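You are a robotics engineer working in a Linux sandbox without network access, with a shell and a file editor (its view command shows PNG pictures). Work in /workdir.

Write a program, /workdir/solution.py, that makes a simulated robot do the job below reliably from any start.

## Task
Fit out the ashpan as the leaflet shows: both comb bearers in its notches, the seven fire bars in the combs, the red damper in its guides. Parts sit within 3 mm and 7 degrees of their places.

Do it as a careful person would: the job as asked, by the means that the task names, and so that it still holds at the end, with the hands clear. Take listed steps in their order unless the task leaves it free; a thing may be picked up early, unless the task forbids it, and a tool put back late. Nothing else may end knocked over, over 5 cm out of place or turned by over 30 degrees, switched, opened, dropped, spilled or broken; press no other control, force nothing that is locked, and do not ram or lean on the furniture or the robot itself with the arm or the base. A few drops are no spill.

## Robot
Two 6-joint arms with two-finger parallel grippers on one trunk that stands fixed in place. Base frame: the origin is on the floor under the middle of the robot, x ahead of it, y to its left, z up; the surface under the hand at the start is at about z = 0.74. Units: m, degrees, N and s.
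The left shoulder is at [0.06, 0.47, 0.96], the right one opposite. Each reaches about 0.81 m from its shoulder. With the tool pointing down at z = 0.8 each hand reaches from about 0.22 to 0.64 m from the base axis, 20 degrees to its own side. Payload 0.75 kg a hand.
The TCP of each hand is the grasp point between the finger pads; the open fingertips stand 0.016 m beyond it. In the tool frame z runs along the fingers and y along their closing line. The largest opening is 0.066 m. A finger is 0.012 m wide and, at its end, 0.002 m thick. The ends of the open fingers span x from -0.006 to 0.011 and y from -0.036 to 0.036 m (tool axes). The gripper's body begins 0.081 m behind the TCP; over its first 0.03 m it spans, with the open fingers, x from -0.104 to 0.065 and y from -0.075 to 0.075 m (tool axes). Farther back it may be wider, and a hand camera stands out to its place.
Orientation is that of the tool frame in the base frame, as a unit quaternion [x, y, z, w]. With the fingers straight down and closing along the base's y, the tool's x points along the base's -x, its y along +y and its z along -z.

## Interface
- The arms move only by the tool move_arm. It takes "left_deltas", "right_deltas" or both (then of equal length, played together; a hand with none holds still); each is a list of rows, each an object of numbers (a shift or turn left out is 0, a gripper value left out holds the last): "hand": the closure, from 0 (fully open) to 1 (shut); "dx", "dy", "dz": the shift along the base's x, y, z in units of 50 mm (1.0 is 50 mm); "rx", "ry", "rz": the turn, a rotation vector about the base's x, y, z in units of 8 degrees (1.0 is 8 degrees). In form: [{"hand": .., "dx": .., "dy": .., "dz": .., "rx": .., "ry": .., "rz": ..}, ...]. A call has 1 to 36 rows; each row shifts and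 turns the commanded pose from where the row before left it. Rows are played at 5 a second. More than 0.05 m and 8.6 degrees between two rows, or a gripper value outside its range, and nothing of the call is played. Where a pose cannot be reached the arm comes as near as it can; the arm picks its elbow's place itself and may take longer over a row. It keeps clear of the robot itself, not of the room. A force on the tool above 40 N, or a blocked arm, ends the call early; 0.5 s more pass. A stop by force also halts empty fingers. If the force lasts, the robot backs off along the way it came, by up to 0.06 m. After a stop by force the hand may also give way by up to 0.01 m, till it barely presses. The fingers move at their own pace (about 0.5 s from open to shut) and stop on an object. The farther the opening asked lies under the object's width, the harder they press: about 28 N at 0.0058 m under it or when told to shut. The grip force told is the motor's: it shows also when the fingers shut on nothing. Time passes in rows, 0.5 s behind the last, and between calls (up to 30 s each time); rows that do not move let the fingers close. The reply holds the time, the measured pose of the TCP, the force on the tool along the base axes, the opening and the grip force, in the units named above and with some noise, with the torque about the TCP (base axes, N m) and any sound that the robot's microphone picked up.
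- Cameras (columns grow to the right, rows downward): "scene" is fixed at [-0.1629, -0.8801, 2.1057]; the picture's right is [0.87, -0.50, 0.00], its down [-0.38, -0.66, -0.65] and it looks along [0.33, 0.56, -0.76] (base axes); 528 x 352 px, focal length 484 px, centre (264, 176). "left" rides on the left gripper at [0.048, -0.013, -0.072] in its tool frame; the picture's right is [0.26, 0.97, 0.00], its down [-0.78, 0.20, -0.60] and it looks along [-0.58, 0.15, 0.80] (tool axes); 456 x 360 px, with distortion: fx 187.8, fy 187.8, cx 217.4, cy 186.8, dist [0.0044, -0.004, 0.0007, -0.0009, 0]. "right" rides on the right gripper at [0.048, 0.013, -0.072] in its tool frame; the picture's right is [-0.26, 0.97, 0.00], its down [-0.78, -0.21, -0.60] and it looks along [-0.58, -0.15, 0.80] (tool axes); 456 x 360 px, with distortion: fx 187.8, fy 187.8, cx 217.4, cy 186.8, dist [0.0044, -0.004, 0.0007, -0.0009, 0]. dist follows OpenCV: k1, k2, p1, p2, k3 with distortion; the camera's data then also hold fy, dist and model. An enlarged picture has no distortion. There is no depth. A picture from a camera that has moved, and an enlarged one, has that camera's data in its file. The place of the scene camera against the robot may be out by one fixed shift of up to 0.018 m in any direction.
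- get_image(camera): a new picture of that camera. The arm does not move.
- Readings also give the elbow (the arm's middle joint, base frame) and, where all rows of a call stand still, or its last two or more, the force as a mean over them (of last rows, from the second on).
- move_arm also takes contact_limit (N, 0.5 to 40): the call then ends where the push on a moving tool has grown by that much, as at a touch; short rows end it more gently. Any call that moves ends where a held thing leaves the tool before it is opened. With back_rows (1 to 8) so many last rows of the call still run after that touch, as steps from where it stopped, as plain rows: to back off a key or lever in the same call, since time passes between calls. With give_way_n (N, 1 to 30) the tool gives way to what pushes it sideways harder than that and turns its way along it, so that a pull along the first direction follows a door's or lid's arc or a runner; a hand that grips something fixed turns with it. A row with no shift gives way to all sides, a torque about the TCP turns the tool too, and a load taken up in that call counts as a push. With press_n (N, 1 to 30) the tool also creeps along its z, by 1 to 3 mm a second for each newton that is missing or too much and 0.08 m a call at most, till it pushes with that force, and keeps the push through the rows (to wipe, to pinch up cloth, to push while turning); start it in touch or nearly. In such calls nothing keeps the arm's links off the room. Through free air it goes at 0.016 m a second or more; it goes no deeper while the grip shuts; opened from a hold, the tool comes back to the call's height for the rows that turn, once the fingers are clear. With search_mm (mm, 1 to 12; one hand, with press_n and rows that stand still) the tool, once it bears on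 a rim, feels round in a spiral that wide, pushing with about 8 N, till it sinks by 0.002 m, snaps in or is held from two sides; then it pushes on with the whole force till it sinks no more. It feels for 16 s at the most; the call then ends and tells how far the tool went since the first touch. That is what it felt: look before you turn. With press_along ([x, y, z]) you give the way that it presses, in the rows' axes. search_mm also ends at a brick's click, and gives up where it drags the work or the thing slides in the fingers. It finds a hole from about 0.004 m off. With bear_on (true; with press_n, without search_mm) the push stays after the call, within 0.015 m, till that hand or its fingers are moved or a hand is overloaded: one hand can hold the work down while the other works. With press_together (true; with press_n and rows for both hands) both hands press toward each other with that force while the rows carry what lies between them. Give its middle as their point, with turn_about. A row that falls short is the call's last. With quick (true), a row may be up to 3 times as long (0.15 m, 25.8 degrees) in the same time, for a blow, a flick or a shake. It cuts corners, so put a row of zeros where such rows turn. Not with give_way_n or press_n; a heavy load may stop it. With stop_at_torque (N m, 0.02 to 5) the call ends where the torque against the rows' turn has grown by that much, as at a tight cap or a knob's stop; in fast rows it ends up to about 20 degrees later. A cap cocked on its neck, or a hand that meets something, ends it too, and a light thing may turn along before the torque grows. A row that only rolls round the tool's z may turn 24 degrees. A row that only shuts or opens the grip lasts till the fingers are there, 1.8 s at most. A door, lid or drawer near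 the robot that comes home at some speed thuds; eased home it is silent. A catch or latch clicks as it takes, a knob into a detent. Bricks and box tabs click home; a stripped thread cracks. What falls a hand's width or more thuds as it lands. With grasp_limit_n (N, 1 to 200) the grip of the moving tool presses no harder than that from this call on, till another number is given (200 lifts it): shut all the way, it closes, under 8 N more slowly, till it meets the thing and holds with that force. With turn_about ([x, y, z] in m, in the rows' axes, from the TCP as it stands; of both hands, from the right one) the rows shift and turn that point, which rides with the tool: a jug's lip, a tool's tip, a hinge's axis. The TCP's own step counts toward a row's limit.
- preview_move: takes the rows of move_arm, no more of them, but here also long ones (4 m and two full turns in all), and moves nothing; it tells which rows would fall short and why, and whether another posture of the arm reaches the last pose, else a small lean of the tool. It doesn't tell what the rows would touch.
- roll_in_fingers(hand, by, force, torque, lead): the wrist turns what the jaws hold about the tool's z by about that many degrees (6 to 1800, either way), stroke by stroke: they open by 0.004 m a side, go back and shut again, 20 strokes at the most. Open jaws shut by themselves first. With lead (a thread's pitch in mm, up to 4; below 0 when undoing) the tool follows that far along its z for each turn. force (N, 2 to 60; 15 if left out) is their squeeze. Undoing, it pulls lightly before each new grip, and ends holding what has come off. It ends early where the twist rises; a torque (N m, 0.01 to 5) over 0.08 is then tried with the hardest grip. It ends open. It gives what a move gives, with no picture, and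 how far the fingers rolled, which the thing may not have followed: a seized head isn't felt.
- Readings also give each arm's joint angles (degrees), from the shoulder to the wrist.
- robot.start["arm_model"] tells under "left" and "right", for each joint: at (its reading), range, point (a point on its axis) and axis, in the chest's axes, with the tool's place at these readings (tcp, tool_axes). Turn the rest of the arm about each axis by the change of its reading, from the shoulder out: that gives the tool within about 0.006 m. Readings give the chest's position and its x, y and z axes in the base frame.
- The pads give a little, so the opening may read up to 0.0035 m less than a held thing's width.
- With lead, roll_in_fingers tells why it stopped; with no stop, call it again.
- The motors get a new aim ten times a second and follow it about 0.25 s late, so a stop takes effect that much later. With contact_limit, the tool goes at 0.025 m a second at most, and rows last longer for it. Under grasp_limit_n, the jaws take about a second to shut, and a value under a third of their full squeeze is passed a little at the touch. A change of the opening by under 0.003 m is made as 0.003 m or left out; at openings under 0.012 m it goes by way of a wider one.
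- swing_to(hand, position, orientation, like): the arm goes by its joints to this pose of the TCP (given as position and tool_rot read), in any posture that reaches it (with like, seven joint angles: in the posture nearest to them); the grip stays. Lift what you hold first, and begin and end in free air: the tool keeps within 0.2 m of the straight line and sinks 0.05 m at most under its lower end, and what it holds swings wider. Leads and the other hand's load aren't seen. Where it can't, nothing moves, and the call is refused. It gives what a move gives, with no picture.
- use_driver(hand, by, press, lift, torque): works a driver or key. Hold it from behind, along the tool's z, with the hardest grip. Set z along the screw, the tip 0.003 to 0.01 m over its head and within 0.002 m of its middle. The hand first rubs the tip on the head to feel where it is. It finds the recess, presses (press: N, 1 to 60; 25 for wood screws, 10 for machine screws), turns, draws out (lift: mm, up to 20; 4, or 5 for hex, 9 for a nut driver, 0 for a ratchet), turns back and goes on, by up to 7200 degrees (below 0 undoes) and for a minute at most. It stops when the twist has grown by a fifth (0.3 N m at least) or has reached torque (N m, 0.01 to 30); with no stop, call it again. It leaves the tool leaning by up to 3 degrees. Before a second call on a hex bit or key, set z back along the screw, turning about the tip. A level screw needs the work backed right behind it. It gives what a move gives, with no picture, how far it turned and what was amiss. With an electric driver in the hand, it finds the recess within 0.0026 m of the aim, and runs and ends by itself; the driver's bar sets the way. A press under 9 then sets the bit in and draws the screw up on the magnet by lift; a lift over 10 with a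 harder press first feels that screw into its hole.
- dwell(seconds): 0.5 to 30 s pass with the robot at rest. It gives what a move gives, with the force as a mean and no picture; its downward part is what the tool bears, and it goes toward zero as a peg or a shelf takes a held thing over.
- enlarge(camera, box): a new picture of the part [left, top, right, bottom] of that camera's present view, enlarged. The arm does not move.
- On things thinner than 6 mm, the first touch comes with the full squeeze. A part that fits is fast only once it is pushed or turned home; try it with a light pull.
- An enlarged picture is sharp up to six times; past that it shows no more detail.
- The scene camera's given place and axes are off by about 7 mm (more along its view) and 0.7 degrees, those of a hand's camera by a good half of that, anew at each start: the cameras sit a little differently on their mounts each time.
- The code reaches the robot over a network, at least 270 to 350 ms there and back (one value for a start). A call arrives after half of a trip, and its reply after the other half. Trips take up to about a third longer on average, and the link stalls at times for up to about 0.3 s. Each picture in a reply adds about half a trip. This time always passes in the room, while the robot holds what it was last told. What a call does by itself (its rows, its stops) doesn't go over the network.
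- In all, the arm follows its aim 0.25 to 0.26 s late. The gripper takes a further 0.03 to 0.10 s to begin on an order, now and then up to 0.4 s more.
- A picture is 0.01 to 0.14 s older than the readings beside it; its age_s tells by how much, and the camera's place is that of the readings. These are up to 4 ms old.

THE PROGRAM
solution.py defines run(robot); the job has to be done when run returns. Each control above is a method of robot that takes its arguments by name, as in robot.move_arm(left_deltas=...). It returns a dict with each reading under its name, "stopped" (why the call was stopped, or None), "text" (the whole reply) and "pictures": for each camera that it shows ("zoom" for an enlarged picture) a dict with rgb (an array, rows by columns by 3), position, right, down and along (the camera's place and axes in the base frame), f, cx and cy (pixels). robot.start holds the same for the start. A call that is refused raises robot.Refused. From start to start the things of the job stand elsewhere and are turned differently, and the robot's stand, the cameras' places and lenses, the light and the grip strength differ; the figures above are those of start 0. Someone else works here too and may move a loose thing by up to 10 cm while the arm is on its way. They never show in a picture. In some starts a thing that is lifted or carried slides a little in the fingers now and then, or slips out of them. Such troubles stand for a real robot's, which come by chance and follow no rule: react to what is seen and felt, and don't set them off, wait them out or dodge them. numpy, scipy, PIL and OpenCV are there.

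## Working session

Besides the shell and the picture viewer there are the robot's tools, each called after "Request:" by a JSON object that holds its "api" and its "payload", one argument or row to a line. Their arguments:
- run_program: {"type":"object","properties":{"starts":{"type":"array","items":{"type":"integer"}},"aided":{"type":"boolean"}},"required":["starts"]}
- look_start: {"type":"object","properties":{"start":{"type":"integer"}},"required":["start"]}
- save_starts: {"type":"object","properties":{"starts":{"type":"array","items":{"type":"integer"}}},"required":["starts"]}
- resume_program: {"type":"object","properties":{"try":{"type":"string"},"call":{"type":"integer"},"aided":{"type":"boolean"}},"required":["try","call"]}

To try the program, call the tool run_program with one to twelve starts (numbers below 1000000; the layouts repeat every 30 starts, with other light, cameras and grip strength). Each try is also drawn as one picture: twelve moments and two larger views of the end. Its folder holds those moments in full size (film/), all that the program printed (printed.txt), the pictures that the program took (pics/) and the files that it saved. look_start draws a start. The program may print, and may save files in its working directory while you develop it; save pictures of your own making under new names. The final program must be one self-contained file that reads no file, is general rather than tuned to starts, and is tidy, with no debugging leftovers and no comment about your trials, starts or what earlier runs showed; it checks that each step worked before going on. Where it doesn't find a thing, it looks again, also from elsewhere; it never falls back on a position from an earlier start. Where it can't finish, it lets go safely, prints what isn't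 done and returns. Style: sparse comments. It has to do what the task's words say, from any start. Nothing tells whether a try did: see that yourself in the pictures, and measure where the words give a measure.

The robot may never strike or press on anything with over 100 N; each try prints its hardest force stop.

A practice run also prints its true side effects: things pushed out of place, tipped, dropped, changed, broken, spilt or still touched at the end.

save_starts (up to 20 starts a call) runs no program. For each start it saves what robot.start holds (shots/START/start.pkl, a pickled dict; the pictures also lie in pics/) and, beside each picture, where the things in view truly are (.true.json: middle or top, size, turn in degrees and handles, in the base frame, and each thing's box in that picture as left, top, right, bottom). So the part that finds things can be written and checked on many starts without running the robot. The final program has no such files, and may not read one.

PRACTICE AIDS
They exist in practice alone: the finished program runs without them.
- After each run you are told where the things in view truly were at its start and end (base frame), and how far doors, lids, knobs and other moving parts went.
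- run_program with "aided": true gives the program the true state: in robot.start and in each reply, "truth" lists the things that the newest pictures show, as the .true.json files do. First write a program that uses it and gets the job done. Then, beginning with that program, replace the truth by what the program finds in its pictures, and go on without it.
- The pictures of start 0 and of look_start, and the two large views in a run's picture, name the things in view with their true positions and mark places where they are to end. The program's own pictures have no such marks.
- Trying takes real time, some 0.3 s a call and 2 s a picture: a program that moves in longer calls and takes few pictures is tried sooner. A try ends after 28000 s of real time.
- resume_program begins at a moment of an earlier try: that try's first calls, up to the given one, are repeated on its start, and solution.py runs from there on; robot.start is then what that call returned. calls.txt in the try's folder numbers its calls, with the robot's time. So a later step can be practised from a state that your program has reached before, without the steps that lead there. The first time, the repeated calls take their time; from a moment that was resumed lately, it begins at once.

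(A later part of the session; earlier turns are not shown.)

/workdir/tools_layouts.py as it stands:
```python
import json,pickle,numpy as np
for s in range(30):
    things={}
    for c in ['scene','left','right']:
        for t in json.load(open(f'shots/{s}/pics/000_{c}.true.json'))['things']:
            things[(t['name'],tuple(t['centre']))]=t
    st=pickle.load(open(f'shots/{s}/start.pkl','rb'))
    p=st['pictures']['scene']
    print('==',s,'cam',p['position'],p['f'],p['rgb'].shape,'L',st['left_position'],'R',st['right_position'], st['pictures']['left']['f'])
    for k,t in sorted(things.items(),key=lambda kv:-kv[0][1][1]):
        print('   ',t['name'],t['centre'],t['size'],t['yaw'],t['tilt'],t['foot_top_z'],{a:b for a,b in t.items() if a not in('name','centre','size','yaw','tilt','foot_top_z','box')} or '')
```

```bash
cd /workdir; python3 tools_layouts.py | tail -n +224
```

```text
== 18 cam [ 0.4632 -0.5388  1.5981] 458.7 (352, 528, 3) L [0.328, 0.1329, 1.0182] R [0.3772, -0.1778, 0.9968] 187.8
    fire bar [0.377, 0.294, 0.744] [0.17, 0.012, 0.028] 179.0 83 [0.736, 0.752] 
    fire bar [0.445, 0.23, 0.764] [0.17, 0.012, 0.028] 0.0 0 [0.75, 0.778] 
    fire bar [0.445, 0.197, 0.764] [0.17, 0.012, 0.028] 0.0 0 [0.75, 0.778] 
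    fire bar [0.445, 0.164, 0.764] [0.17, 0.012, 0.028] 0.0 0 [0.75, 0.778] 
    fire bar [0.445, 0.131, 0.764] [0.17, 0.012, 0.028] 0.0 0 [0.75, 0.778] 
    ashpan [0.576, -0.008, 0.765] [0.162, 0.189, 0.05] 5.0 0 [0.74, 0.79] 
    fire bar [0.445, -0.141, 0.764] [0.17, 0.012, 0.028] 0.0 0 [0.75, 0.778] 
    fire bar [0.445, -0.174, 0.764] [0.17, 0.012, 0.028] 0.0 0 [0.75, 0.778] 
    comb bearer [0.445, -0.207, 0.775] [0.176, 0.008, 0.025] 0.0 0 [0.762, 0.787] 
    comb bearer [0.445, -0.24, 0.775] [0.176, 0.008, 0.025] 0.0 0 [0.762, 0.787] 
    damper slide [0.445, -0.273, 0.782] [0.114, 0.003, 0.068] 0.0 0 [0.748, 0.816] 
== 19 cam [0.1132 0.055  1.7413] 445.3 (352, 528, 3) L [0.3937, 0.2755, 1.0735] R [0.3375, -0.1009, 1.0055] 187.8
    fire bar [0.461, 0.453, 0.754] [0.17, 0.012, 0.028] 156.0 2 [0.737, 0.771] 
    fire bar [0.395, 0.363, 0.764] [0.17, 0.012, 0.028] 0.0 0 [0.75, 0.778] 
    fire bar [0.395, 0.33, 0.764] [0.17, 0.012, 0.028] 0.0 0 [0.75, 0.778] 
    fire bar [0.395, 0.264, 0.764] [0.17, 0.012, 0.028] 0.0 0 [0.75, 0.778] 
    fire bar [0.395, 0.231, 0.764] [0.17, 0.012, 0.028] 0.0 0 [0.75, 0.778] 
    ashpan [0.431, 0.102, 0.765] [0.162, 0.189, 0.05] -100.0 0 [0.74, 0.79] 
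    fire bar [0.395, -0.041, 0.764] [0.17, 0.012, 0.028] 0.0 0 [0.75, 0.778] 
    fire bar [0.395, -0.074, 0.764] [0.17, 0.012, 0.028] 0.0 0 [0.75, 0.778] 
    comb bearer [0.395, -0.107, 0.775] [0.176, 0.008, 0.025] 0.0 0 [0.762, 0.787] 
    comb bearer [0.395, -0.14, 0.775] [0.176, 0.008, 0.025] 0.0 0 [0.762, 0.787] 
    damper slide [0.395, -0.173, 0.782] [0.114, 0.003, 0.068] 0.0 0 [0.748, 0.816] 
== 20 cam [-0.0743 -0.4245  1.8352] 483.6 (352, 528, 3) L [0.3306, 0.125, 1.0325] R [0.3395, -0.0945, 1.0204] 187.8
    fire bar [0.592, 0.361, 0.754] [0.17, 0.012, 0.028] -2.0 2 [0.737, 0.771] 
    fire bar [0.315, 0.35, 0.754] [0.17, 0.012, 0.028] 79.0 2 [0.737, 0.771] 
    fire bar [0.445, 0.247, 0.764] [0.17, 0.012, 0.028] 0.0 0 [0.75, 0.778] 
    fire bar [0.445, 0.214, 0.764] [0.17, 0.012, 0.028] 0.0 0 [0.75, 0.778] 
    fire bar [0.445, 0.181, 0.764] [0.17, 0.012, 0.028] 0.0 0 [0.75, 0.778] 
    ashpan [0.418, 0.038, 0.765] [0.162, 0.189, 0.05] -73.0 0 [0.74, 0.79] 
    fire bar [0.445, -0.091, 0.764] [0.17, 0.012, 0.028] 0.0 0 [0.75, 0.778] 
    fire bar [0.445, -0.124, 0.764] [0.17, 0.012, 0.028] 0.0 0 [0.75, 0.778] 
    comb bearer [0.445, -0.157, 0.775] [0.176, 0.008, 0.025] 0.0 0 [0.762, 0.787] 
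    comb bearer [0.445, -0.19, 0.775] [0.176, 0.008, 0.025] 0.0 0 [0.762, 0.787] 
    damper slide [0.445, -0.223, 0.782] [0.114, 0.003, 0.068] 0.0 0 [0.748, 0.816] 
== 21 cam [0.469  0.7841 1.3427] 407.9 (352, 528, 3) L [0.3284, 0.132, 1.0058] R [0.273, -0.094, 1.0566] 187.8
    fire bar [0.357, 0.356, 0.754] [0.17, 0.012, 0.028] -178.0 2 [0.737, 0.771] 
    fire bar [0.445, 0.28, 0.764] [0.17, 0.012, 0.028] 0.0 0 [0.75, 0.778] 
    fire bar [0.445, 0.247, 0.764] [0.17, 0.012, 0.028] 0.0 0 [0.75, 0.778] 
    fire bar [0.445, 0.214, 0.764] [0.17, 0.012, 0.028] 0.0 0 [0.75, 0.778] 
    fire bar [0.445, 0.181, 0.764] [0.17, 0.012, 0.028] 0.0 0 [0.75, 0.778] 
    ashpan [0.454, 0.047, 0.765] [0.162, 0.189, 0.05] -102.0 0 [0.74, 0.79] 
    fire bar [0.445, -0.091, 0.764] [0.17, 0.012, 0.028] 0.0 0 [0.75, 0.778] 
    fire bar [0.445, -0.124, 0.764] [0.17, 0.012, 0.028] 0.0 0 [0.75, 0.778] 
    comb bearer [0.445, -0.157, 0.775] [0.176, 0.008, 0.025] 0.0 0 [0.762, 0.787] 
    damper slide [0.445, -0.223, 0.782] [0.114, 0.003, 0.068] 0.0 0 [0.748, 0.816] 
    comb bearer [0.457, -0.257, 0.752] [0.176, 0.008, 0.025] -174.0 0 [0.74, 0.765] 
== 22 cam [0.19   0.768  1.3465] 397.6 (352, 528, 3) L [0.3145, 0.163, 1.0555] R [0.27, -0.1025, 1.0578] 187.8
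    fire bar [0.366, 0.392, 0.754] [0.17, 0.012, 0.028] 175.0 2 [0.737, 0.771] 
    fire bar [0.345, 0.28, 0.764] [0.17, 0.012, 0.028] 0.0 0 [0.75, 0.778] 
    fire bar [0.345, 0.247, 0.764] [0.17, 0.012, 0.028] 0.0 0 [0.75, 0.778] 
    fire bar [0.345, 0.214, 0.764] [0.17, 0.012, 0.028] 0.0 0 [0.75, 0.778] 
    fire bar [0.345, 0.181, 0.764] [0.17, 0.012, 0.028] 0.0 0 [0.75, 0.778] 
    ashpan [0.396, 0.068, 0.765] [0.162, 0.189, 0.05] -91.0 0 [0.74, 0.79] 
    fire bar [0.345, -0.091, 0.764] [0.17, 0.012, 0.028] 0.0 0 [0.75, 0.778] 
    fire bar [0.345, -0.124, 0.764] [0.17, 0.012, 0.028] 0.0 0 [0.75, 0.778] 
    comb bearer [0.345, -0.157, 0.775] [0.176, 0.008, 0.025] 0.0 0 [0.762, 0.787] 
    comb bearer [0.345, -0.19, 0.775] [0.176, 0.008, 0.025] 0.0 0 [0.762, 0.787] 
    damper slide [0.345, -0.223, 0.782] [0.114, 0.003, 0.068] 0.0 0 [0.748, 0.816] 
== 23 cam [ 0.2805 -1.0055  1.5456] 483.6 (352, 528, 3) L [0.3411, 0.0934, 1.0186] R [0.4163, -0.2608, 1.008] 187.8
    fire bar [0.411, 0.387, 0.754] [0.17, 0.012, 0.028] -59.0 2 [0.737, 0.771] 
    fire bar [0.395, 0.23, 0.764] [0.17, 0.012, 0.028] 0.0 0 [0.75, 0.778] 
    fire bar [0.395, 0.197, 0.764] [0.17, 0.012, 0.028] 0.0 0 [0.75, 0.778] 
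    fire bar [0.395, 0.164, 0.764] [0.17, 0.012, 0.028] 0.0 0 [0.75, 0.778] 
    fire bar [0.395, 0.131, 0.764] [0.17, 0.012, 0.028] 0.0 0 [0.75, 0.778] 
    firegrate leaflet [0.733, 0.036, 0.873] [0.42, 0.193, 0.265] -72.0 0 [0.74, 1.005] 
    ashpan [0.387, -0.008, 0.765] [0.162, 0.189, 0.05] -77.0 0 [0.74, 0.79] 
    fire bar [0.395, -0.141, 0.764] [0.17, 0.012, 0.028] 0.0 0 [0.75, 0.778] 
    fire bar [0.395, -0.174, 0.764] [0.17, 0.012, 0.028] 0.0 0 [0.75, 0.778] 
    comb bearer [0.395, -0.207, 0.775] [0.176, 0.008, 0.025] 0.0 0 [0.762, 0.787] 
    comb bearer [0.395, -0.24, 0.775] [0.176, 0.008, 0.025] 0.0 0 [0.762, 0.787] 
    damper slide [0.395, -0.273, 0.782] [0.114, 0.003, 0.068] 0.0 0 [0.748, 0.816] 
== 24 cam [-0.2335 -0.1581  1.3618] 455.8 (352, 528, 3) L [0.4114, 0.2468, 1.0267] R [0.274, -0.0906, 1.068] 187.8
    fire bar [0.418, 0.468, 0.754] [0.17, 0.012, 0.028] -152.0 2 [0.737, 0.771] 
    fire bar [0.345, 0.33, 0.764] [0.17, 0.012, 0.028] 0.0 0 [0.75, 0.778] 
    fire bar [0.345, 0.297, 0.764] [0.17, 0.012, 0.028] 0.0 0 [0.75, 0.778] 
    fire bar [0.345, 0.264, 0.764] [0.17, 0.012, 0.028] 0.0 0 [0.75, 0.778] 
    fire bar [0.345, 0.231, 0.764] [0.17, 0.012, 0.028] 0.0 0 [0.75, 0.778] 
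    ashpan [0.394, 0.095, 0.765] [0.162, 0.189, 0.05] 173.0 0 [0.74, 0.79] 
    firegrate leaflet [0.741, 0.042, 0.873] [0.42, 0.193, 0.265] -107.0 0 [0.74, 1.005] 
    fire bar [0.345, -0.041, 0.764] [0.17, 0.012, 0.028] 0.0 0 [0.75, 0.778] 
    fire bar [0.345, -0.074, 0.764] [0.17, 0.012, 0.028] 0.0 0 [0.75, 0.778] 
    comb bearer [0.345, -0.107, 0.775] [0.176, 0.008, 0.025] 0.0 0 [0.762, 0.787] 
    damper slide [0.345, -0.173, 0.782] [0.114, 0.003, 0.068] 0.0 0 [0.748, 0.816] 
    comb bearer [0.36, -0.202, 0.752] [0.176, 0.008, 0.025] -177.0 0 [0.74, 0.765] 
== 25 cam [ 0.0111 -0.2593  1.556 ] 419.1 (352, 528, 3) L [0.3277, 0.1318, 0.9995] R [0.3763, -0.2459, 1.0159] 187.8
    fire bar [0.436, 0.368, 0.754] [0.17, 0.012, 0.028] 173.0 2 [0.737, 0.771] 
    fire bar [0.395, 0.23, 0.764] [0.17, 0.012, 0.028] 0.0 0 [0.75, 0.778] 
    fire bar [0.395, 0.197, 0.764] [0.17, 0.012, 0.028] 0.0 0 [0.75, 0.778] 
    fire bar [0.395, 0.164, 0.764] [0.17, 0.012, 0.028] 0.0 0 [0.75, 0.778] 
    fire bar [0.395, 0.131, 0.764] [0.17, 0.012, 0.028] 0.0 0 [0.75, 0.778] 
    firegrate leaflet [0.706, 0.077, 0.873] [0.42, 0.193, 0.265] -101.0 0 [0.74, 1.005] 
    ashpan [0.412, -0.001, 0.765] [0.162, 0.189, 0.05] 96.0 0 [0.74, 0.79] 
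    fire bar [0.373, -0.113, 0.744] [0.17, 0.012, 0.028] 1.0 83 [0.736, 0.752] 
    fire bar [0.395, -0.174, 0.764] [0.17, 0.012, 0.028] 0.0 0 [0.75, 0.778] 
    comb bearer [0.395, -0.207, 0.775] [0.176, 0.008, 0.025] 0.0 0 [0.762, 0.787] 
    comb bearer [0.395, -0.24, 0.775] [0.176, 0.008, 0.025] 0.0 0 [0.762, 0.787] 
    damper slide [0.395, -0.273, 0.782] [0.114, 0.003, 0.068] 0.0 0 [0.748, 0.816] 
== 26 cam [ 0.3119 -0.6528  1.3942] 443.3 (352, 528, 3) L [0.3358, 0.1095, 1.0376] R [0.3008, -0.1864, 1.0751] 187.8
    fire bar [0.362, 0.369, 0.754] [0.17, 0.012, 0.028] 25.0 2 [0.737, 0.771] 
    fire bar [0.409, 0.299, 0.754] [0.17, 0.012, 0.028] 2.0 2 [0.737, 0.771] 
    fire bar [0.395, 0.197, 0.764] [0.17, 0.012, 0.028] 0.0 0 [0.75, 0.778] 
    fire bar [0.395, 0.164, 0.764] [0.17, 0.012, 0.028] 0.0 0 [0.75, 0.778] 
    fire bar [0.395, 0.131, 0.764] [0.17, 0.012, 0.028] 0.0 0 [0.75, 0.778] 
    ashpan [0.414, -0.015, 0.765] [0.162, 0.189, 0.05] -95.0 0 [0.74, 0.79] 
    fire bar [0.395, -0.141, 0.764] [0.17, 0.012, 0.028] 0.0 0 [0.75, 0.778] 
    fire bar [0.395, -0.174, 0.764] [0.17, 0.012, 0.028] 0.0 0 [0.75, 0.778] 
    comb bearer [0.395, -0.24, 0.775] [0.176, 0.008, 0.025] 0.0 0 [0.762, 0.787] 
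    damper slide [0.395, -0.273, 0.782] [0.114, 0.003, 0.068] 0.0 0 [0.748, 0.816] 
    comb bearer [0.476, -0.309, 0.752] [0.176, 0.008, 0.025] -1.0 0 [0.74, 0.765] 
== 27 cam [ 0.1127 -0.6769  1.345 ] 483.6 (352, 528, 3) L [0.3432, 0.0813, 0.9806] R [0.3596, -0.2128, 1.027] 187.8
    fire bar [0.366, 0.252, 0.754] [0.17, 0.012, 0.028] -19.0 2 [0.737, 0.771] 
    fire bar [0.395, 0.18, 0.764] [0.17, 0.012, 0.028] 0.0 0 [0.75, 0.778] 
    fire bar [0.395, 0.147, 0.764] [0.17, 0.012, 0.028] 0.0 0 [0.75, 0.778] 
    fire bar [0.395, 0.114, 0.764] [0.17, 0.012, 0.028] 0.0 0 [0.75, 0.778] 
    fire bar [0.395, 0.081, 0.764] [0.17, 0.012, 0.028] 0.0 0 [0.75, 0.778] 
    fire bar [0.354, -0.05, 0.754] [0.17, 0.012, 0.028] -84.0 2 [0.737, 0.771] 
    ashpan [0.494, -0.053, 0.765] [0.162, 0.189, 0.05] 83.0 0 [0.74, 0.79] 
    fire bar [0.395, -0.191, 0.764] [0.17, 0.012, 0.028] 0.0 0 [0.75, 0.778] 
    comb bearer [0.395, -0.257, 0.775] [0.176, 0.008, 0.025] 0.0 0 [0.762, 0.787] 
    comb bearer [0.395, -0.29, 0.775] [0.176, 0.008, 0.025] 0.0 0 [0.762, 0.787] 
    damper slide [0.395, -0.323, 0.782] [0.114, 0.003, 0.068] 0.0 0 [0.748, 0.816] 
== 28 cam [ 3.0000e-04 -9.6470e-01  2.1087e+00] 483.6 (352, 528, 3) L [0.2757, 0.0888, 1.0697] R [0.3755, -0.2489, 0.9946] 187.8
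    fire bar [0.491, 0.29, 0.754] [0.17, 0.012, 0.028] -4.0 2 [0.737, 0.771] 
    fire bar [0.445, 0.213, 0.764] [0.17, 0.012, 0.028] 0.0 0 [0.75, 0.778] 
    fire bar [0.445, 0.18, 0.764] [0.17, 0.012, 0.028] 0.0 0 [0.75, 0.778] 
    fire bar [0.445, 0.147, 0.764] [0.17, 0.012, 0.028] 0.0 0 [0.75, 0.778] 
    fire bar [0.445, 0.081, 0.764] [0.17, 0.012, 0.028] 0.0 0 [0.75, 0.778] 
    ashpan [0.434, -0.023, 0.765] [0.162, 0.189, 0.05] -90.0 0 [0.74, 0.79] 
    firegrate leaflet [0.766, -0.101, 0.873] [0.42, 0.193, 0.265] -82.0 0 [0.74, 1.005] 
    fire bar [0.527, -0.141, 0.754] [0.17, 0.012, 0.028] 10.0 2 [0.737, 0.771] 
    fire bar [0.445, -0.224, 0.764] [0.17, 0.012, 0.028] 0.0 0 [0.75, 0.778] 
    comb bearer [0.445, -0.29, 0.775] [0.176, 0.008, 0.025] 0.0 0 [0.762, 0.787] 
    damper slide [0.445, -0.323, 0.782] [0.114, 0.003, 0.068] 0.0 0 [0.748, 0.816] 
    comb bearer [0.456, -0.364, 0.752] [0.176, 0.008, 0.025] 179.0 0 [0.74, 0.765] 
== 29 cam [-0.1372  0.9387  2.1757] 483.6 (352, 528, 3) L [0.3623, 0.2085, 0.9936] R [0.3365, -0.1057, 1.0422] 187.8
    fire bar [0.432, 0.427, 0.754] [0.17, 0.012, 0.028] 93.0 2 [0.737, 0.771] 
    fire bar [0.445, 0.28, 0.764] [0.17, 0.012, 0.028] 0.0 0 [0.75, 0.778] 
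    fire bar [0.445, 0.247, 0.764] [0.17, 0.012, 0.028] 0.0 0 [0.75, 0.778] 
    fire bar [0.445, 0.214, 0.764] [0.17, 0.012, 0.028] 0.0 0 [0.75, 0.778] 
    fire bar [0.445, 0.181, 0.764] [0.17, 0.012, 0.028] 0.0 0 [0.75, 0.778] 
    firegrate leaflet [0.699, 0.107, 0.873] [0.42, 0.193, 0.265] -97.0 0 [0.74, 1.005] 
    ashpan [0.438, 0.056, 0.765] [0.162, 0.189, 0.05] -83.0 0 [0.74, 0.79] 
    fire bar [0.445, -0.091, 0.764] [0.17, 0.012, 0.028] 0.0 0 [0.75, 0.778] 
    fire bar [0.445, -0.124, 0.764] [0.17, 0.012, 0.028] 0.0 0 [0.75, 0.778] 
    comb bearer [0.445, -0.157, 0.775] [0.176, 0.008, 0.025] 0.0 0 [0.762, 0.787] 
    comb bearer [0.445, -0.19, 0.775] [0.176, 0.008, 0.025] 0.0 0 [0.762, 0.787] 
    damper slide [0.445, -0.223, 0.782] [0.114, 0.003, 0.068] 0.0 0 [0.748, 0.816] 
```

View /workdir/v/scenes0.png

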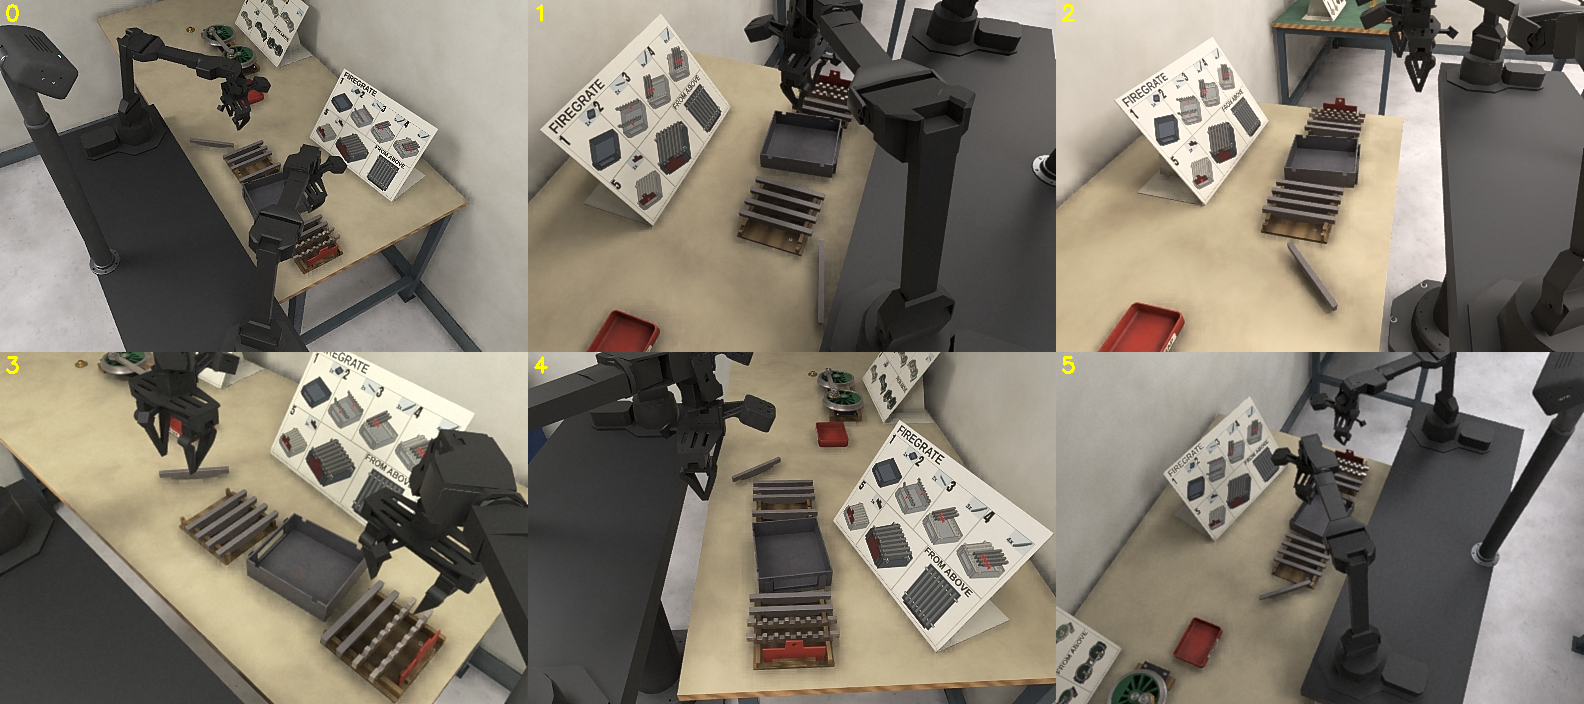

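View /workdir/v/scenes1.png

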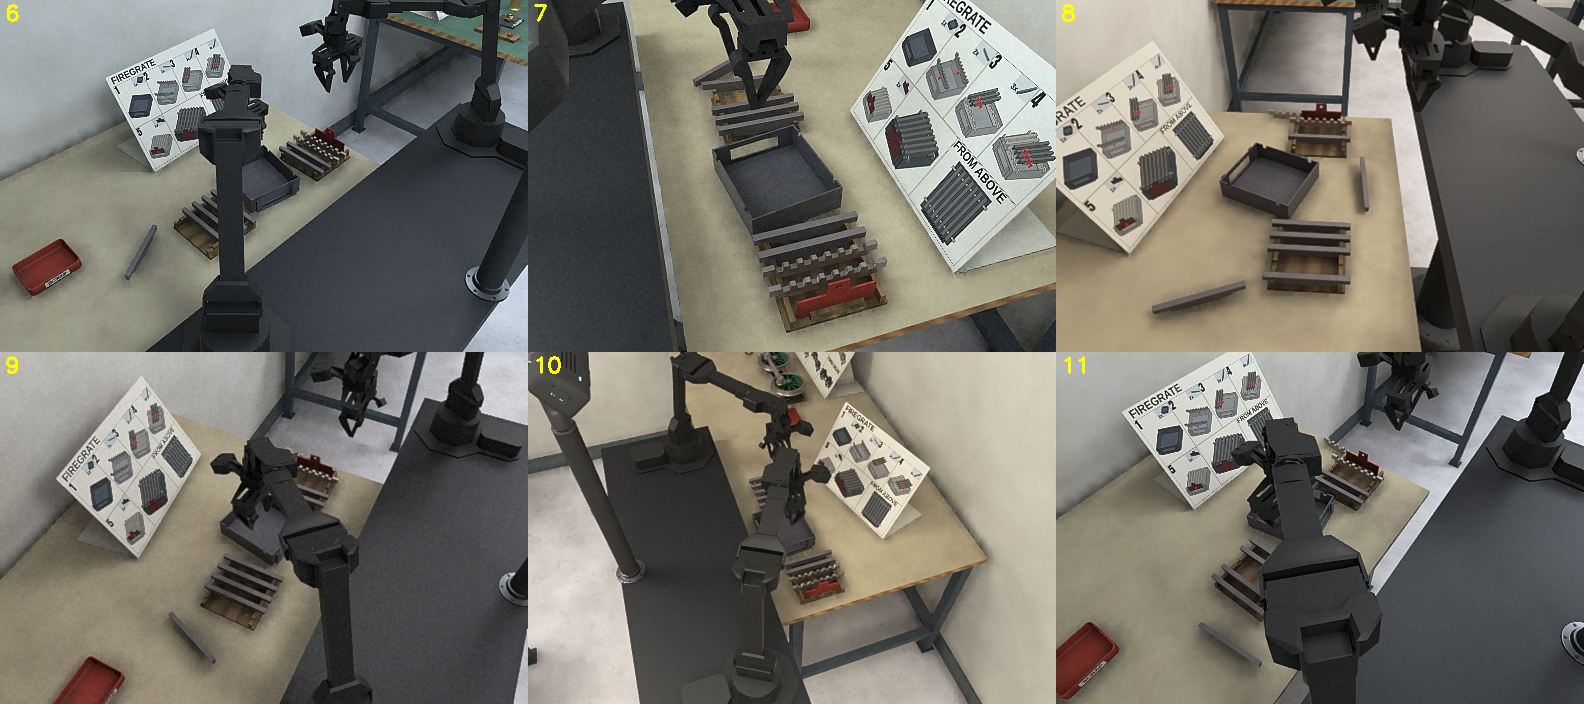

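```bash
cd /workdir; cat > solution.py <<'E'
import numpy as np, cv2, pickle
def run(robot):
    p=robot.start['pictures']['scene']
    def proj(P):
        d=np.array(P)-p['position']
        z=d@p['along']
        return p['cx']+p['f']*(d@p['right'])/z, p['cy']+p['f']*(d@p['down'])/z
    print(robot.start.get('truth'))
    n=0
    boxes=[[305,60,528,300],[330,75,440,185],[400,130,510,240],[305,130,415,240],[360,200,450,290],[215,160,315,250],[210,235,320,325],[190,90,290,175]]
    for b in boxes:
        r=robot.enlarge(camera='scene',box=b)
        z=r['pictures']['zoom']
        print({k:(v if k!='rgb' else v.shape) for k,v in z.items()}, r['time'])
    print(r['text'])
    print([k for k in dir(robot)])
E
```

```text
(no output)
```

Request:
{"api": "run_program", "payload": {
  "starts": [4],
  "aided": true
}}

```text
start 4: the program crashed; ended at 1 s after 1 calls; force stops 0; side effects: none; picture: runs/004_start4/film.png
truly, at the start (base frame, m): ashpan middle [0.451, -0.061, 0.765], turned 5.0 degrees; comb bearer middle [0.445, -0.257, 0.775], turned 0.0 degrees; comb bearer middle [0.445, -0.29, 0.775], turned 0.0 degrees; fire bar middle [0.445, 0.213, 0.764], turned 0.0 degrees; fire bar middle [0.445, 0.18, 0.764], turned 0.0 degrees; fire bar middle [0.445, 0.147, 0.764], turned 0.0 degrees; fire bar middle [0.369, 0.304, 0.754], turned 33.0 degrees; fire bar middle [0.445, 0.081, 0.764], turned 0.0 degrees; fire bar middle [0.445, -0.191, 0.764], turned 0.0 degrees; fire bar middle [0.445, -0.224, 0.764], turned 0.0 degrees; damper slide middle [0.445, -0.323, 0.782], turned 0.0 degrees
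truly, at the end (base frame, m): ashpan middle [0.451, -0.061, 0.765], turned 5.0 degrees; comb bearer middle [0.445, -0.257, 0.775], turned 0.0 degrees; comb bearer middle [0.445, -0.29, 0.775], turned 0.0 degrees; fire bar middle [0.445, 0.213, 0.764], turned 0.0 degrees; fire bar middle [0.445, 0.18, 0.764], turned 0.0 degrees; fire bar middle [0.445, 0.147, 0.764], turned 0.0 degrees; fire bar middle [0.369, 0.304, 0.754], turned 33.0 degrees; fire bar middle [0.445, 0.081, 0.764], turned 0.0 degrees; fire bar middle [0.445, -0.191, 0.764], turned 0.0 degrees; fire bar middle [0.445, -0.224, 0.764], turned 0.0 degrees; damper slide middle [0.445, -0.323, 0.782], turned 0.0 degrees
[{'name': 'ashpan', 'centre': [0.451, -0.061, 0.765], 'size': [0.162, 0.189, 0.05], 'yaw': 5.0, 'tilt': 0, 'foot_top_z': [0.74, 0.79]}, {'name': 'comb bearer', 'centre': [0.445, -0.257, 0.775], 'size': [0.176, 0.008, 0.025], 'yaw': 0.0, 'tilt': 0, 'foot_top_z': [0.762, 0.787]}, {'name': 'comb bearer', 'centre': [0.445, -0.29, 0.775], 'size': [0.176, 0.008, 0.025], 'yaw': 0.0, 'tilt': 0, 'foot_top_z': [0.762, 0.787]}, {'name': 'fire bar', 'centre': [0.445, 0.213, 0.764], 'size': [0.17, 0.012, 0.028], 'yaw': 0.0, 'tilt': 0, 'foot_top_z': [0.75, 0.778]}, {'name': 'fire bar', 'centre': [0.445, 0.18, 0.764], 'size': [0.17, 0.012, 0.028], 'yaw': 0.0, 'tilt': 0, 'foot_top_z': [0.75, 0.778]}, {'name': 'fire bar', 'centre': [0.445, 0.147, 0.764], 'size': [0.17, 0.012, 0.028], 'yaw': 0.0, 'tilt': 0, 'foot_top_z': [0.75, 0.778]}, {'name': 'fire bar', 'centre': [0.369, 0.304, 0.754], 'size': [0.17, 0.012, 0.028], 'yaw': 33.0, 'tilt': 2, 'foot_top_z': [0.737, 0.771]}, {'name': 'fire bar', 'centre': [0.445, 0.081, 0.764], 'size': [0.17, 0.012, 0.028], 'yaw': 0.0, 'tilt': 0, 'foot_top_z': [0.75, 0.778]},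 {'name': 'fire bar', 'centre': [0.445, -0.191, 0.764], 'size': [0.17, 0.012, 0.028], 'yaw': 0.0, 'tilt': 0, 'foot_top_z': [0.75, 0.778]}, {'name': 'fire bar', 'centre': [0.445, -0.224, 0.764], 'size': [0.17, 0.012, 0.028], 'yaw': 0.0, 'tilt': 0, 'foot_top_z': [0.75, 0.778]}, {'name': 'damper slide', 'centre': [0.445, -0.323, 0.782], 'size': [0.114, 0.003, 0.068], 'yaw': 0.0, 'tilt': 0, 'foot_top_z': [0.748, 0.816]}]
Traceback (most recent call last):
  File "solution.py", line 14, in run
    print({k:(v if k!='rgb' else v.shape) for k,v in z.items()}, r['time'])
                                                                 ~^^^^^^^^
KeyError: 'time'
```

```bash
cd /workdir; sed -i "s/, r\['time'\])/, list(r))/" solution.py; sed -i "s/print(robot.start.get('truth'))//" solution.py
```

```text
(no output)
```

Request:
{"api": "run_program", "payload": {
  "starts": [4]
}}

```text
start 4: the program ran to its end; ended at 5 s after 8 calls; force stops 0; side effects: none; picture: runs/005_start4/film.png
truly, at the start (base frame, m): ashpan middle [0.451, -0.061, 0.765], turned 5.0 degrees; comb bearer middle [0.445, -0.257, 0.775], turned 0.0 degrees; comb bearer middle [0.445, -0.29, 0.775], turned 0.0 degrees; fire bar middle [0.445, 0.213, 0.764], turned 0.0 degrees; fire bar middle [0.445, 0.18, 0.764], turned 0.0 degrees; fire bar middle [0.445, 0.147, 0.764], turned 0.0 degrees; fire bar middle [0.369, 0.304, 0.754], turned 33.0 degrees; fire bar middle [0.445, 0.081, 0.764], turned 0.0 degrees; fire bar middle [0.445, -0.191, 0.764], turned 0.0 degrees; fire bar middle [0.445, -0.224, 0.764], turned 0.0 degrees; damper slide middle [0.445, -0.323, 0.782], turned 0.0 degrees
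truly, at the end (base frame, m): ashpan middle [0.451, -0.061, 0.765], turned 5.0 degrees; comb bearer middle [0.445, -0.257, 0.775], turned 0.0 degrees; comb bearer middle [0.445, -0.29, 0.775], turned 0.0 degrees; fire bar middle [0.445, 0.213, 0.764], turned 0.0 degrees; fire bar middle [0.445, 0.18, 0.764], turned 0.0 degrees; fire bar middle [0.445, 0.147, 0.764], turned 0.0 degrees; fire bar middle [0.369, 0.304, 0.754], turned 33.0 degrees; fire bar middle [0.445, 0.081, 0.764], turned 0.0 degrees; fire bar middle [0.445, -0.191, 0.764], turned 0.0 degrees; fire bar middle [0.445, -0.224, 0.764], turned 0.0 degrees; damper slide middle [0.445, -0.323, 0.782], turned 0.0 degrees
ight': array([ 0.9986, -0.0524,  0.    ]), 'down': array([-0.0348, -0.6635, -0.7474]), 'along': array([ 0.0392,  0.7463, -0.6644]), 'f': 1254.0, 'cx': -316.8, 'cy': 147.2, 'age_s': 0.096, 'rgb': (352, 528, 3)} ['stopped', 'text', '3.20 times; it has an f, cx and cy of its own', 'pictures']
{'position': array([ 0.4074, -0.6929,  1.438 ]), 'right': array([ 0.9986, -0.0524,  0.    ]), 'down': array([-0.0348, -0.6635, -0.7474]), 'along': array([ 0.0392,  0.7463, -0.6644]), 'f': 1254.0, 'cx': -43.2, 'cy': 147.2, 'age_s': 0.042, 'rgb': (352, 528, 3)} ['stopped', 'text', '3.20 times; it has an f, cx and cy of its own', 'pictures']
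{'position': array([ 0.4074, -0.6929,  1.438 ]), 'right': array([ 0.9986, -0.0524,  0.    ]), 'down': array([-0.0348, -0.6635, -0.7474]), 'along': array([ 0.0392,  0.7463, -0.6644]), 'f': 1532.6, 'cx': -287.5, 'cy': -93.9, 'age_s': 0.097, 'rgb': (352, 528, 3)} ['stopped', 'text', '3.91 times; it has an f, cx and cy of its own', 'pictures']
{'position': array([ 0.4074, -0.6929,  1.438 ]), 'right': array([ 0.9986, -0.0524,  0.    ]), 'down': array([-0.0348, -0.6635, -0.7474]), 'along': array([ 0.0392,  0.7463, -0.6644]), 'f': 1532.6, 'cx': 260.1, 'cy': 62.6, 'age_s': 0.053, 'rgb': (352, 528, 3)} ['stopped', 'text', '3.91 times; it has an f, cx and cy of its own', 'pictures']
{'position': array([ 0.4074, -0.6929,  1.438 ]), 'right': array([ 0.9986, -0.0524,  0.    ]), 'down': array([-0.0348, -0.6635, -0.7474]), 'along': array([ 0.0392,  0.7463, -0.6644]), 'f': 1532.6, 'cx': 260.1, 'cy': -230.8, 'age_s': 0.045, 'rgb': (352, 528, 3)} ['stopped', 'text', '3.91 times; it has an f, cx and cy of its own', 'pictures']
{'position': array([ 0.4074, -0.6929,  1.438 ]), 'right': array([ 0.9986, -0.0524,  0.    ]), 'down': array([-0.0348, -0.6635, -0.7474]), 'along': array([ 0.0392,  0.7463, -0.6644]), 'f': 1622.8, 'cx': 363.4, 'cy': 356.1, 'age_s': 0.074, 'rgb': (352, 528, 3)} ['stopped', 'text', '4.14 times; it has an f, cx and cy of its own', 'pictures']
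4.14 times; it has an f, cx and cy of its own
['Refused', '__class__', '__delattr__', '__dict__', '__dir__', '__doc__', '__eq__', '__firstlineno__', '__format__', '__ge__', '__getattr__', '__getattribute__', '__getstate__', '__gt__', '__hash__', '__init__', '__init_subclass__', '__le__', '__lt__', '__module__', '__ne__', '__new__', '__reduce__', '__reduce_ex__', '__repr__', '__setattr__', '__sizeof__', '__static_attributes__', '__str__', '__subclasshook__', '__weakref__', '_answer', '_n', 'start']
```

```bash
cd /workdir; ls -R runs/005_start4; cat runs/005_start4/calls.txt; python3 -c "
import cv2,glob,numpy as np
f=sorted(glob.glob('runs/005_start4/pics/*zoom*.png'));print(f)
ims=[cv2.resize(cv2.imread(x),None,fx=1.5,fy=1.5,interpolation=cv2.INTER_CUBIC) for x in f]
cv2.imwrite('v/a.png',np.vstack([np.hstack(ims[1:3]),np.hstack(ims[3:5])]))
cv2.imwrite('v/b.png',np.vstack([np.hstack(ims[5:7]),np.hstack([ims[7],ims[7]*0])]))
"
```

```text
runs/005_start4:
calls.txt
film
film.png
pics
printed.txt
solution.py

runs/005_start4/film:
00_0s.png
01_0s.png
02_0s.png
03_0s.png
04_0s.png
05_0s.png
06_5s.png
07_5s.png
08_5s.png
09_5s.png
10_5s.png
11_5s.png

runs/005_start4/pics:
000_left.json
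000_left.png
000_right.json
000_right.png
000_scene.json
000_scene.png
001_zoom.json
001_zoom.png
002_zoom.json
002_zoom.png
003_zoom.json
003_zoom.png
004_zoom.json
004_zoom.png
005_zoom.json
005_zoom.png
006_zoom.json
006_zoom.png
007_zoom.json
007_zoom.png
008_zoom.json
008_zoom.png
1 0.2 s enlarge
2 0.8 s enlarge
3 1.4 s enlarge
4 2.0 s enlarge
5 2.5 s enlarge
6 3.1 s enlarge
7 3.7 s enlarge
8 4.3 s enlarge
['runs/005_start4/pics/001_zoom.png', 'runs/005_start4/pics/002_zoom.png', 'runs/005_start4/pics/003_zoom.png', 'runs/005_start4/pics/004_zoom.png', 'runs/005_start4/pics/005_zoom.png', 'runs/005_start4/pics/006_zoom.png', 'runs/005_start4/pics/007_zoom.png', 'runs/005_start4/pics/008_zoom.png']
```

View /workdir/v/a.png

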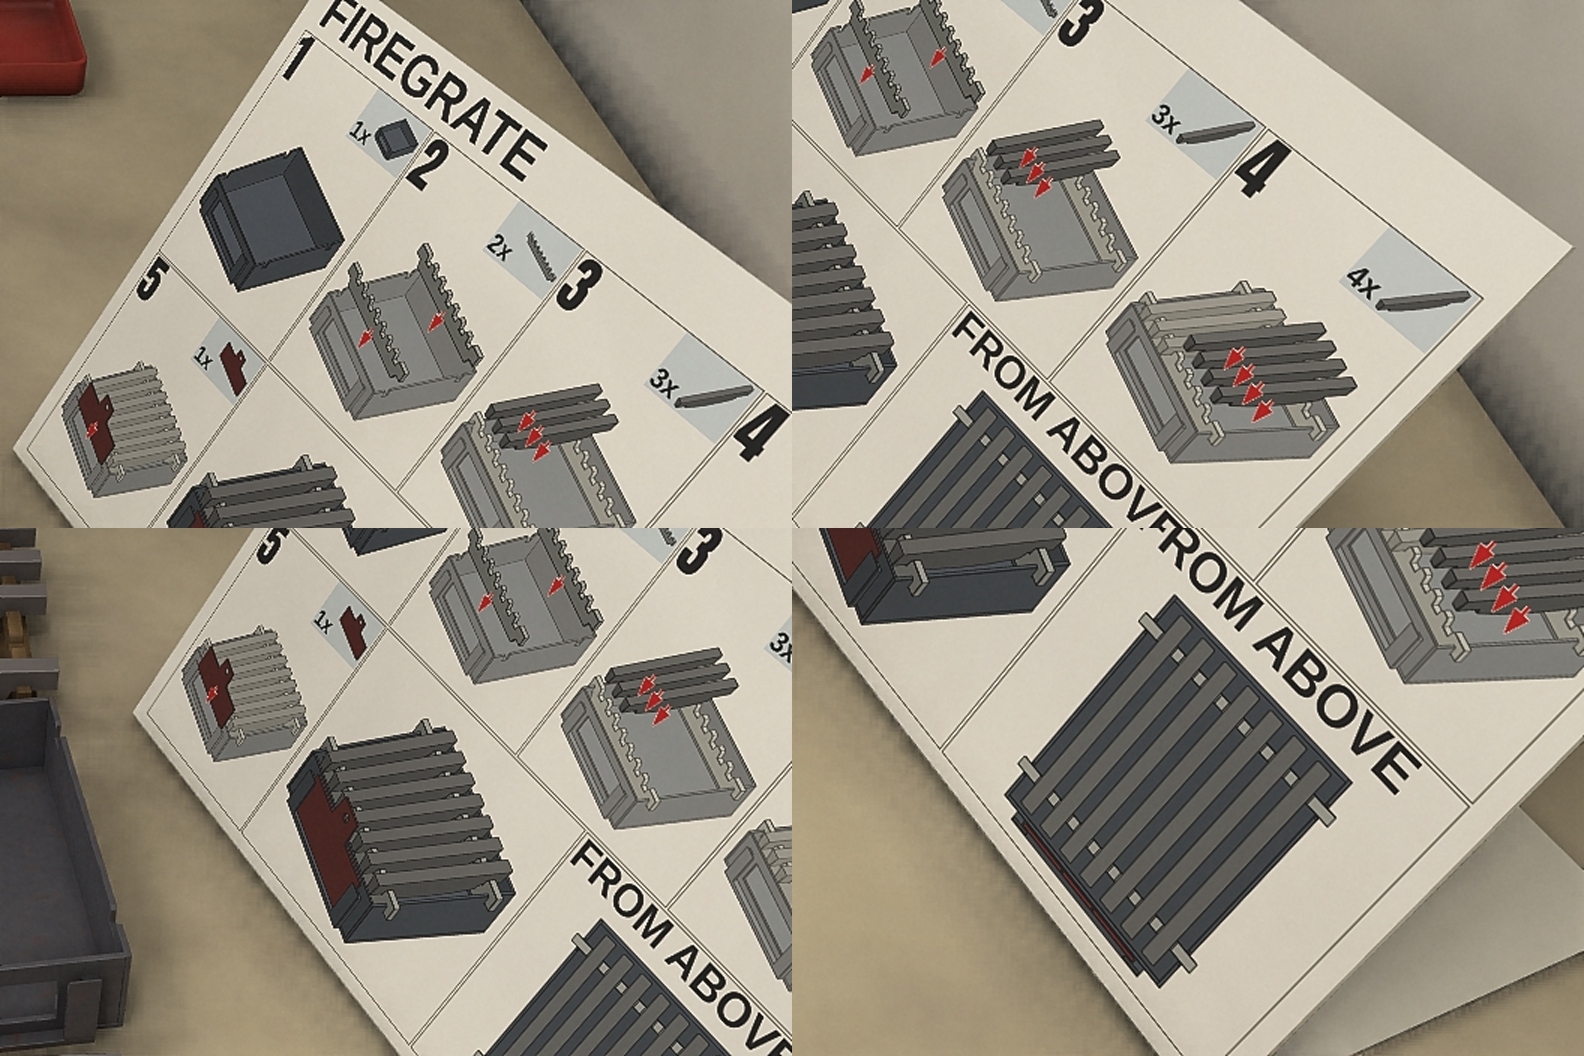

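View /workdir/v/b.png

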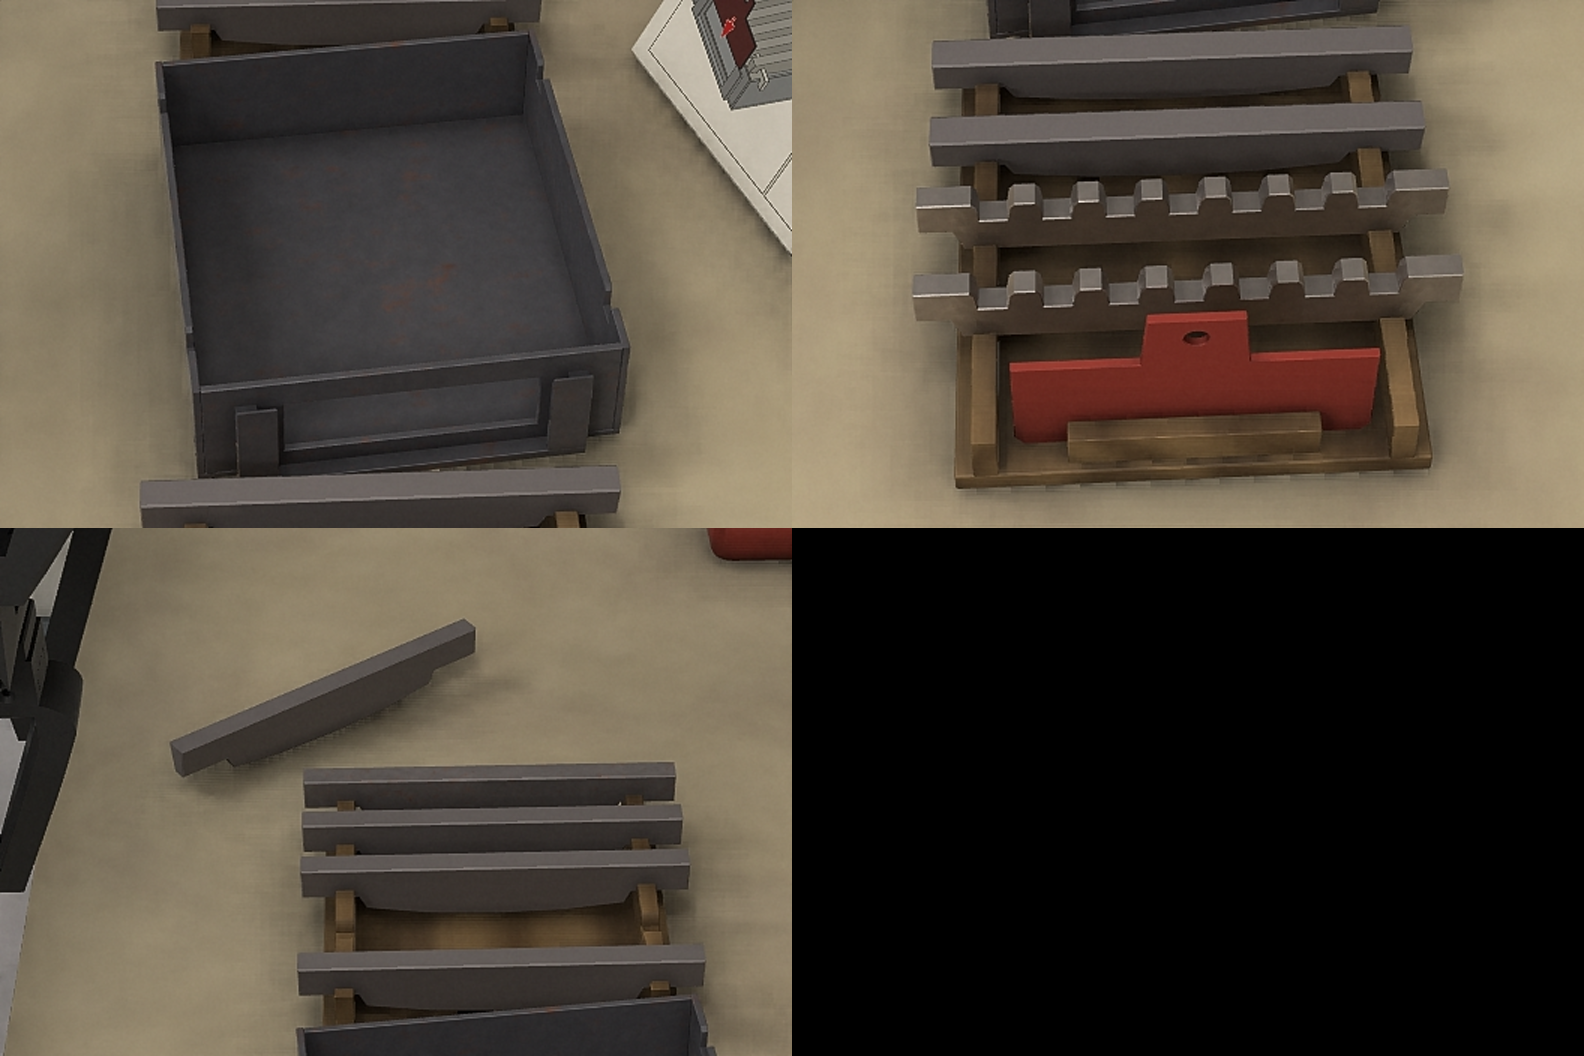

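View /workdir/runs/005_start4/film.png

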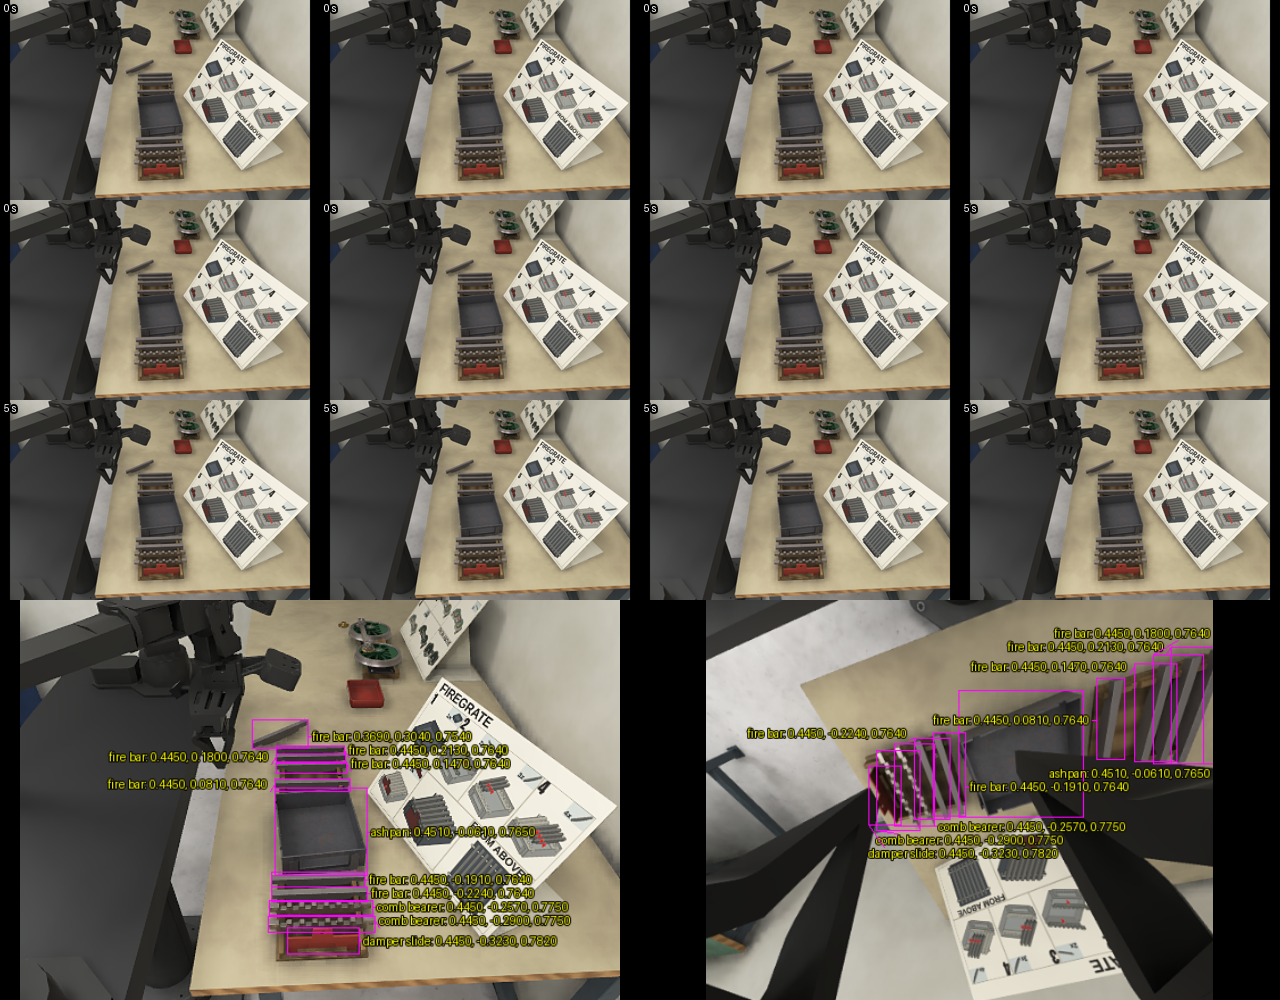

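```bash
cd /workdir; cat > solution.py <<'E'
import numpy as np, cv2, pickle, time
from scipy.spatial.transform import Rotation as Rot
def run(robot):
    log=[]
    def mv(rows,hand='right',**k):
        t=time.time()
        r=robot.move_arm(**{hand+'_deltas':rows},**k)
        print('%.1fs'%(time.time()-t),r['time'],r[hand+'_position'],np.round(Rot.from_quat(r[hand+'_tool_rot']).as_euler('xyz',degrees=True),2),r[hand+'_contact_force'],r[hand+'_finger_gap'],r['stopped'],list(r['pictures']))
        return r
    print(robot.start['right_position'])
    r=mv([{}]); print(r['text'])
    r=mv([{'dz':-1}]*2)
    r=mv([{}])
    for i in range(6): r=mv([{'dx':0.02}])
    for i in range(6): r=mv([{'dx':-0.02}])
    for i in range(5): r=mv([{'dz':0.02}])
    for i in range(5): r=mv([{'dz':-0.02}])
    r=mv([{'dx':0.05}]*36)
    t=time.time(); r=robot.get_image(camera='right'); print(time.time()-t,r['text'])
    t=time.time(); r=robot.enlarge(camera='right',box=[0,0,456,360]); print(time.time()-t,r['text'],r['pictures']['zoom']['rgb'].shape)
    t=time.time(); r=robot.enlarge(camera='right',box=[100,0,328,180]); print(time.time()-t,r['text'],r['pictures']['zoom']['rgb'].shape)
    t=time.time(); r=robot.dwell(seconds=0.5); print(time.time()-t,r['text'])
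    t=time.time(); r=robot.preview_move(right_deltas=[{'dx':5}]); print(time.time()-t,r)
    r=mv([{'hand':1}])
    r=mv([{'hand':0.5}])
    r=mv([{'hand':0.7}])
E
```

```text
(no output)
```

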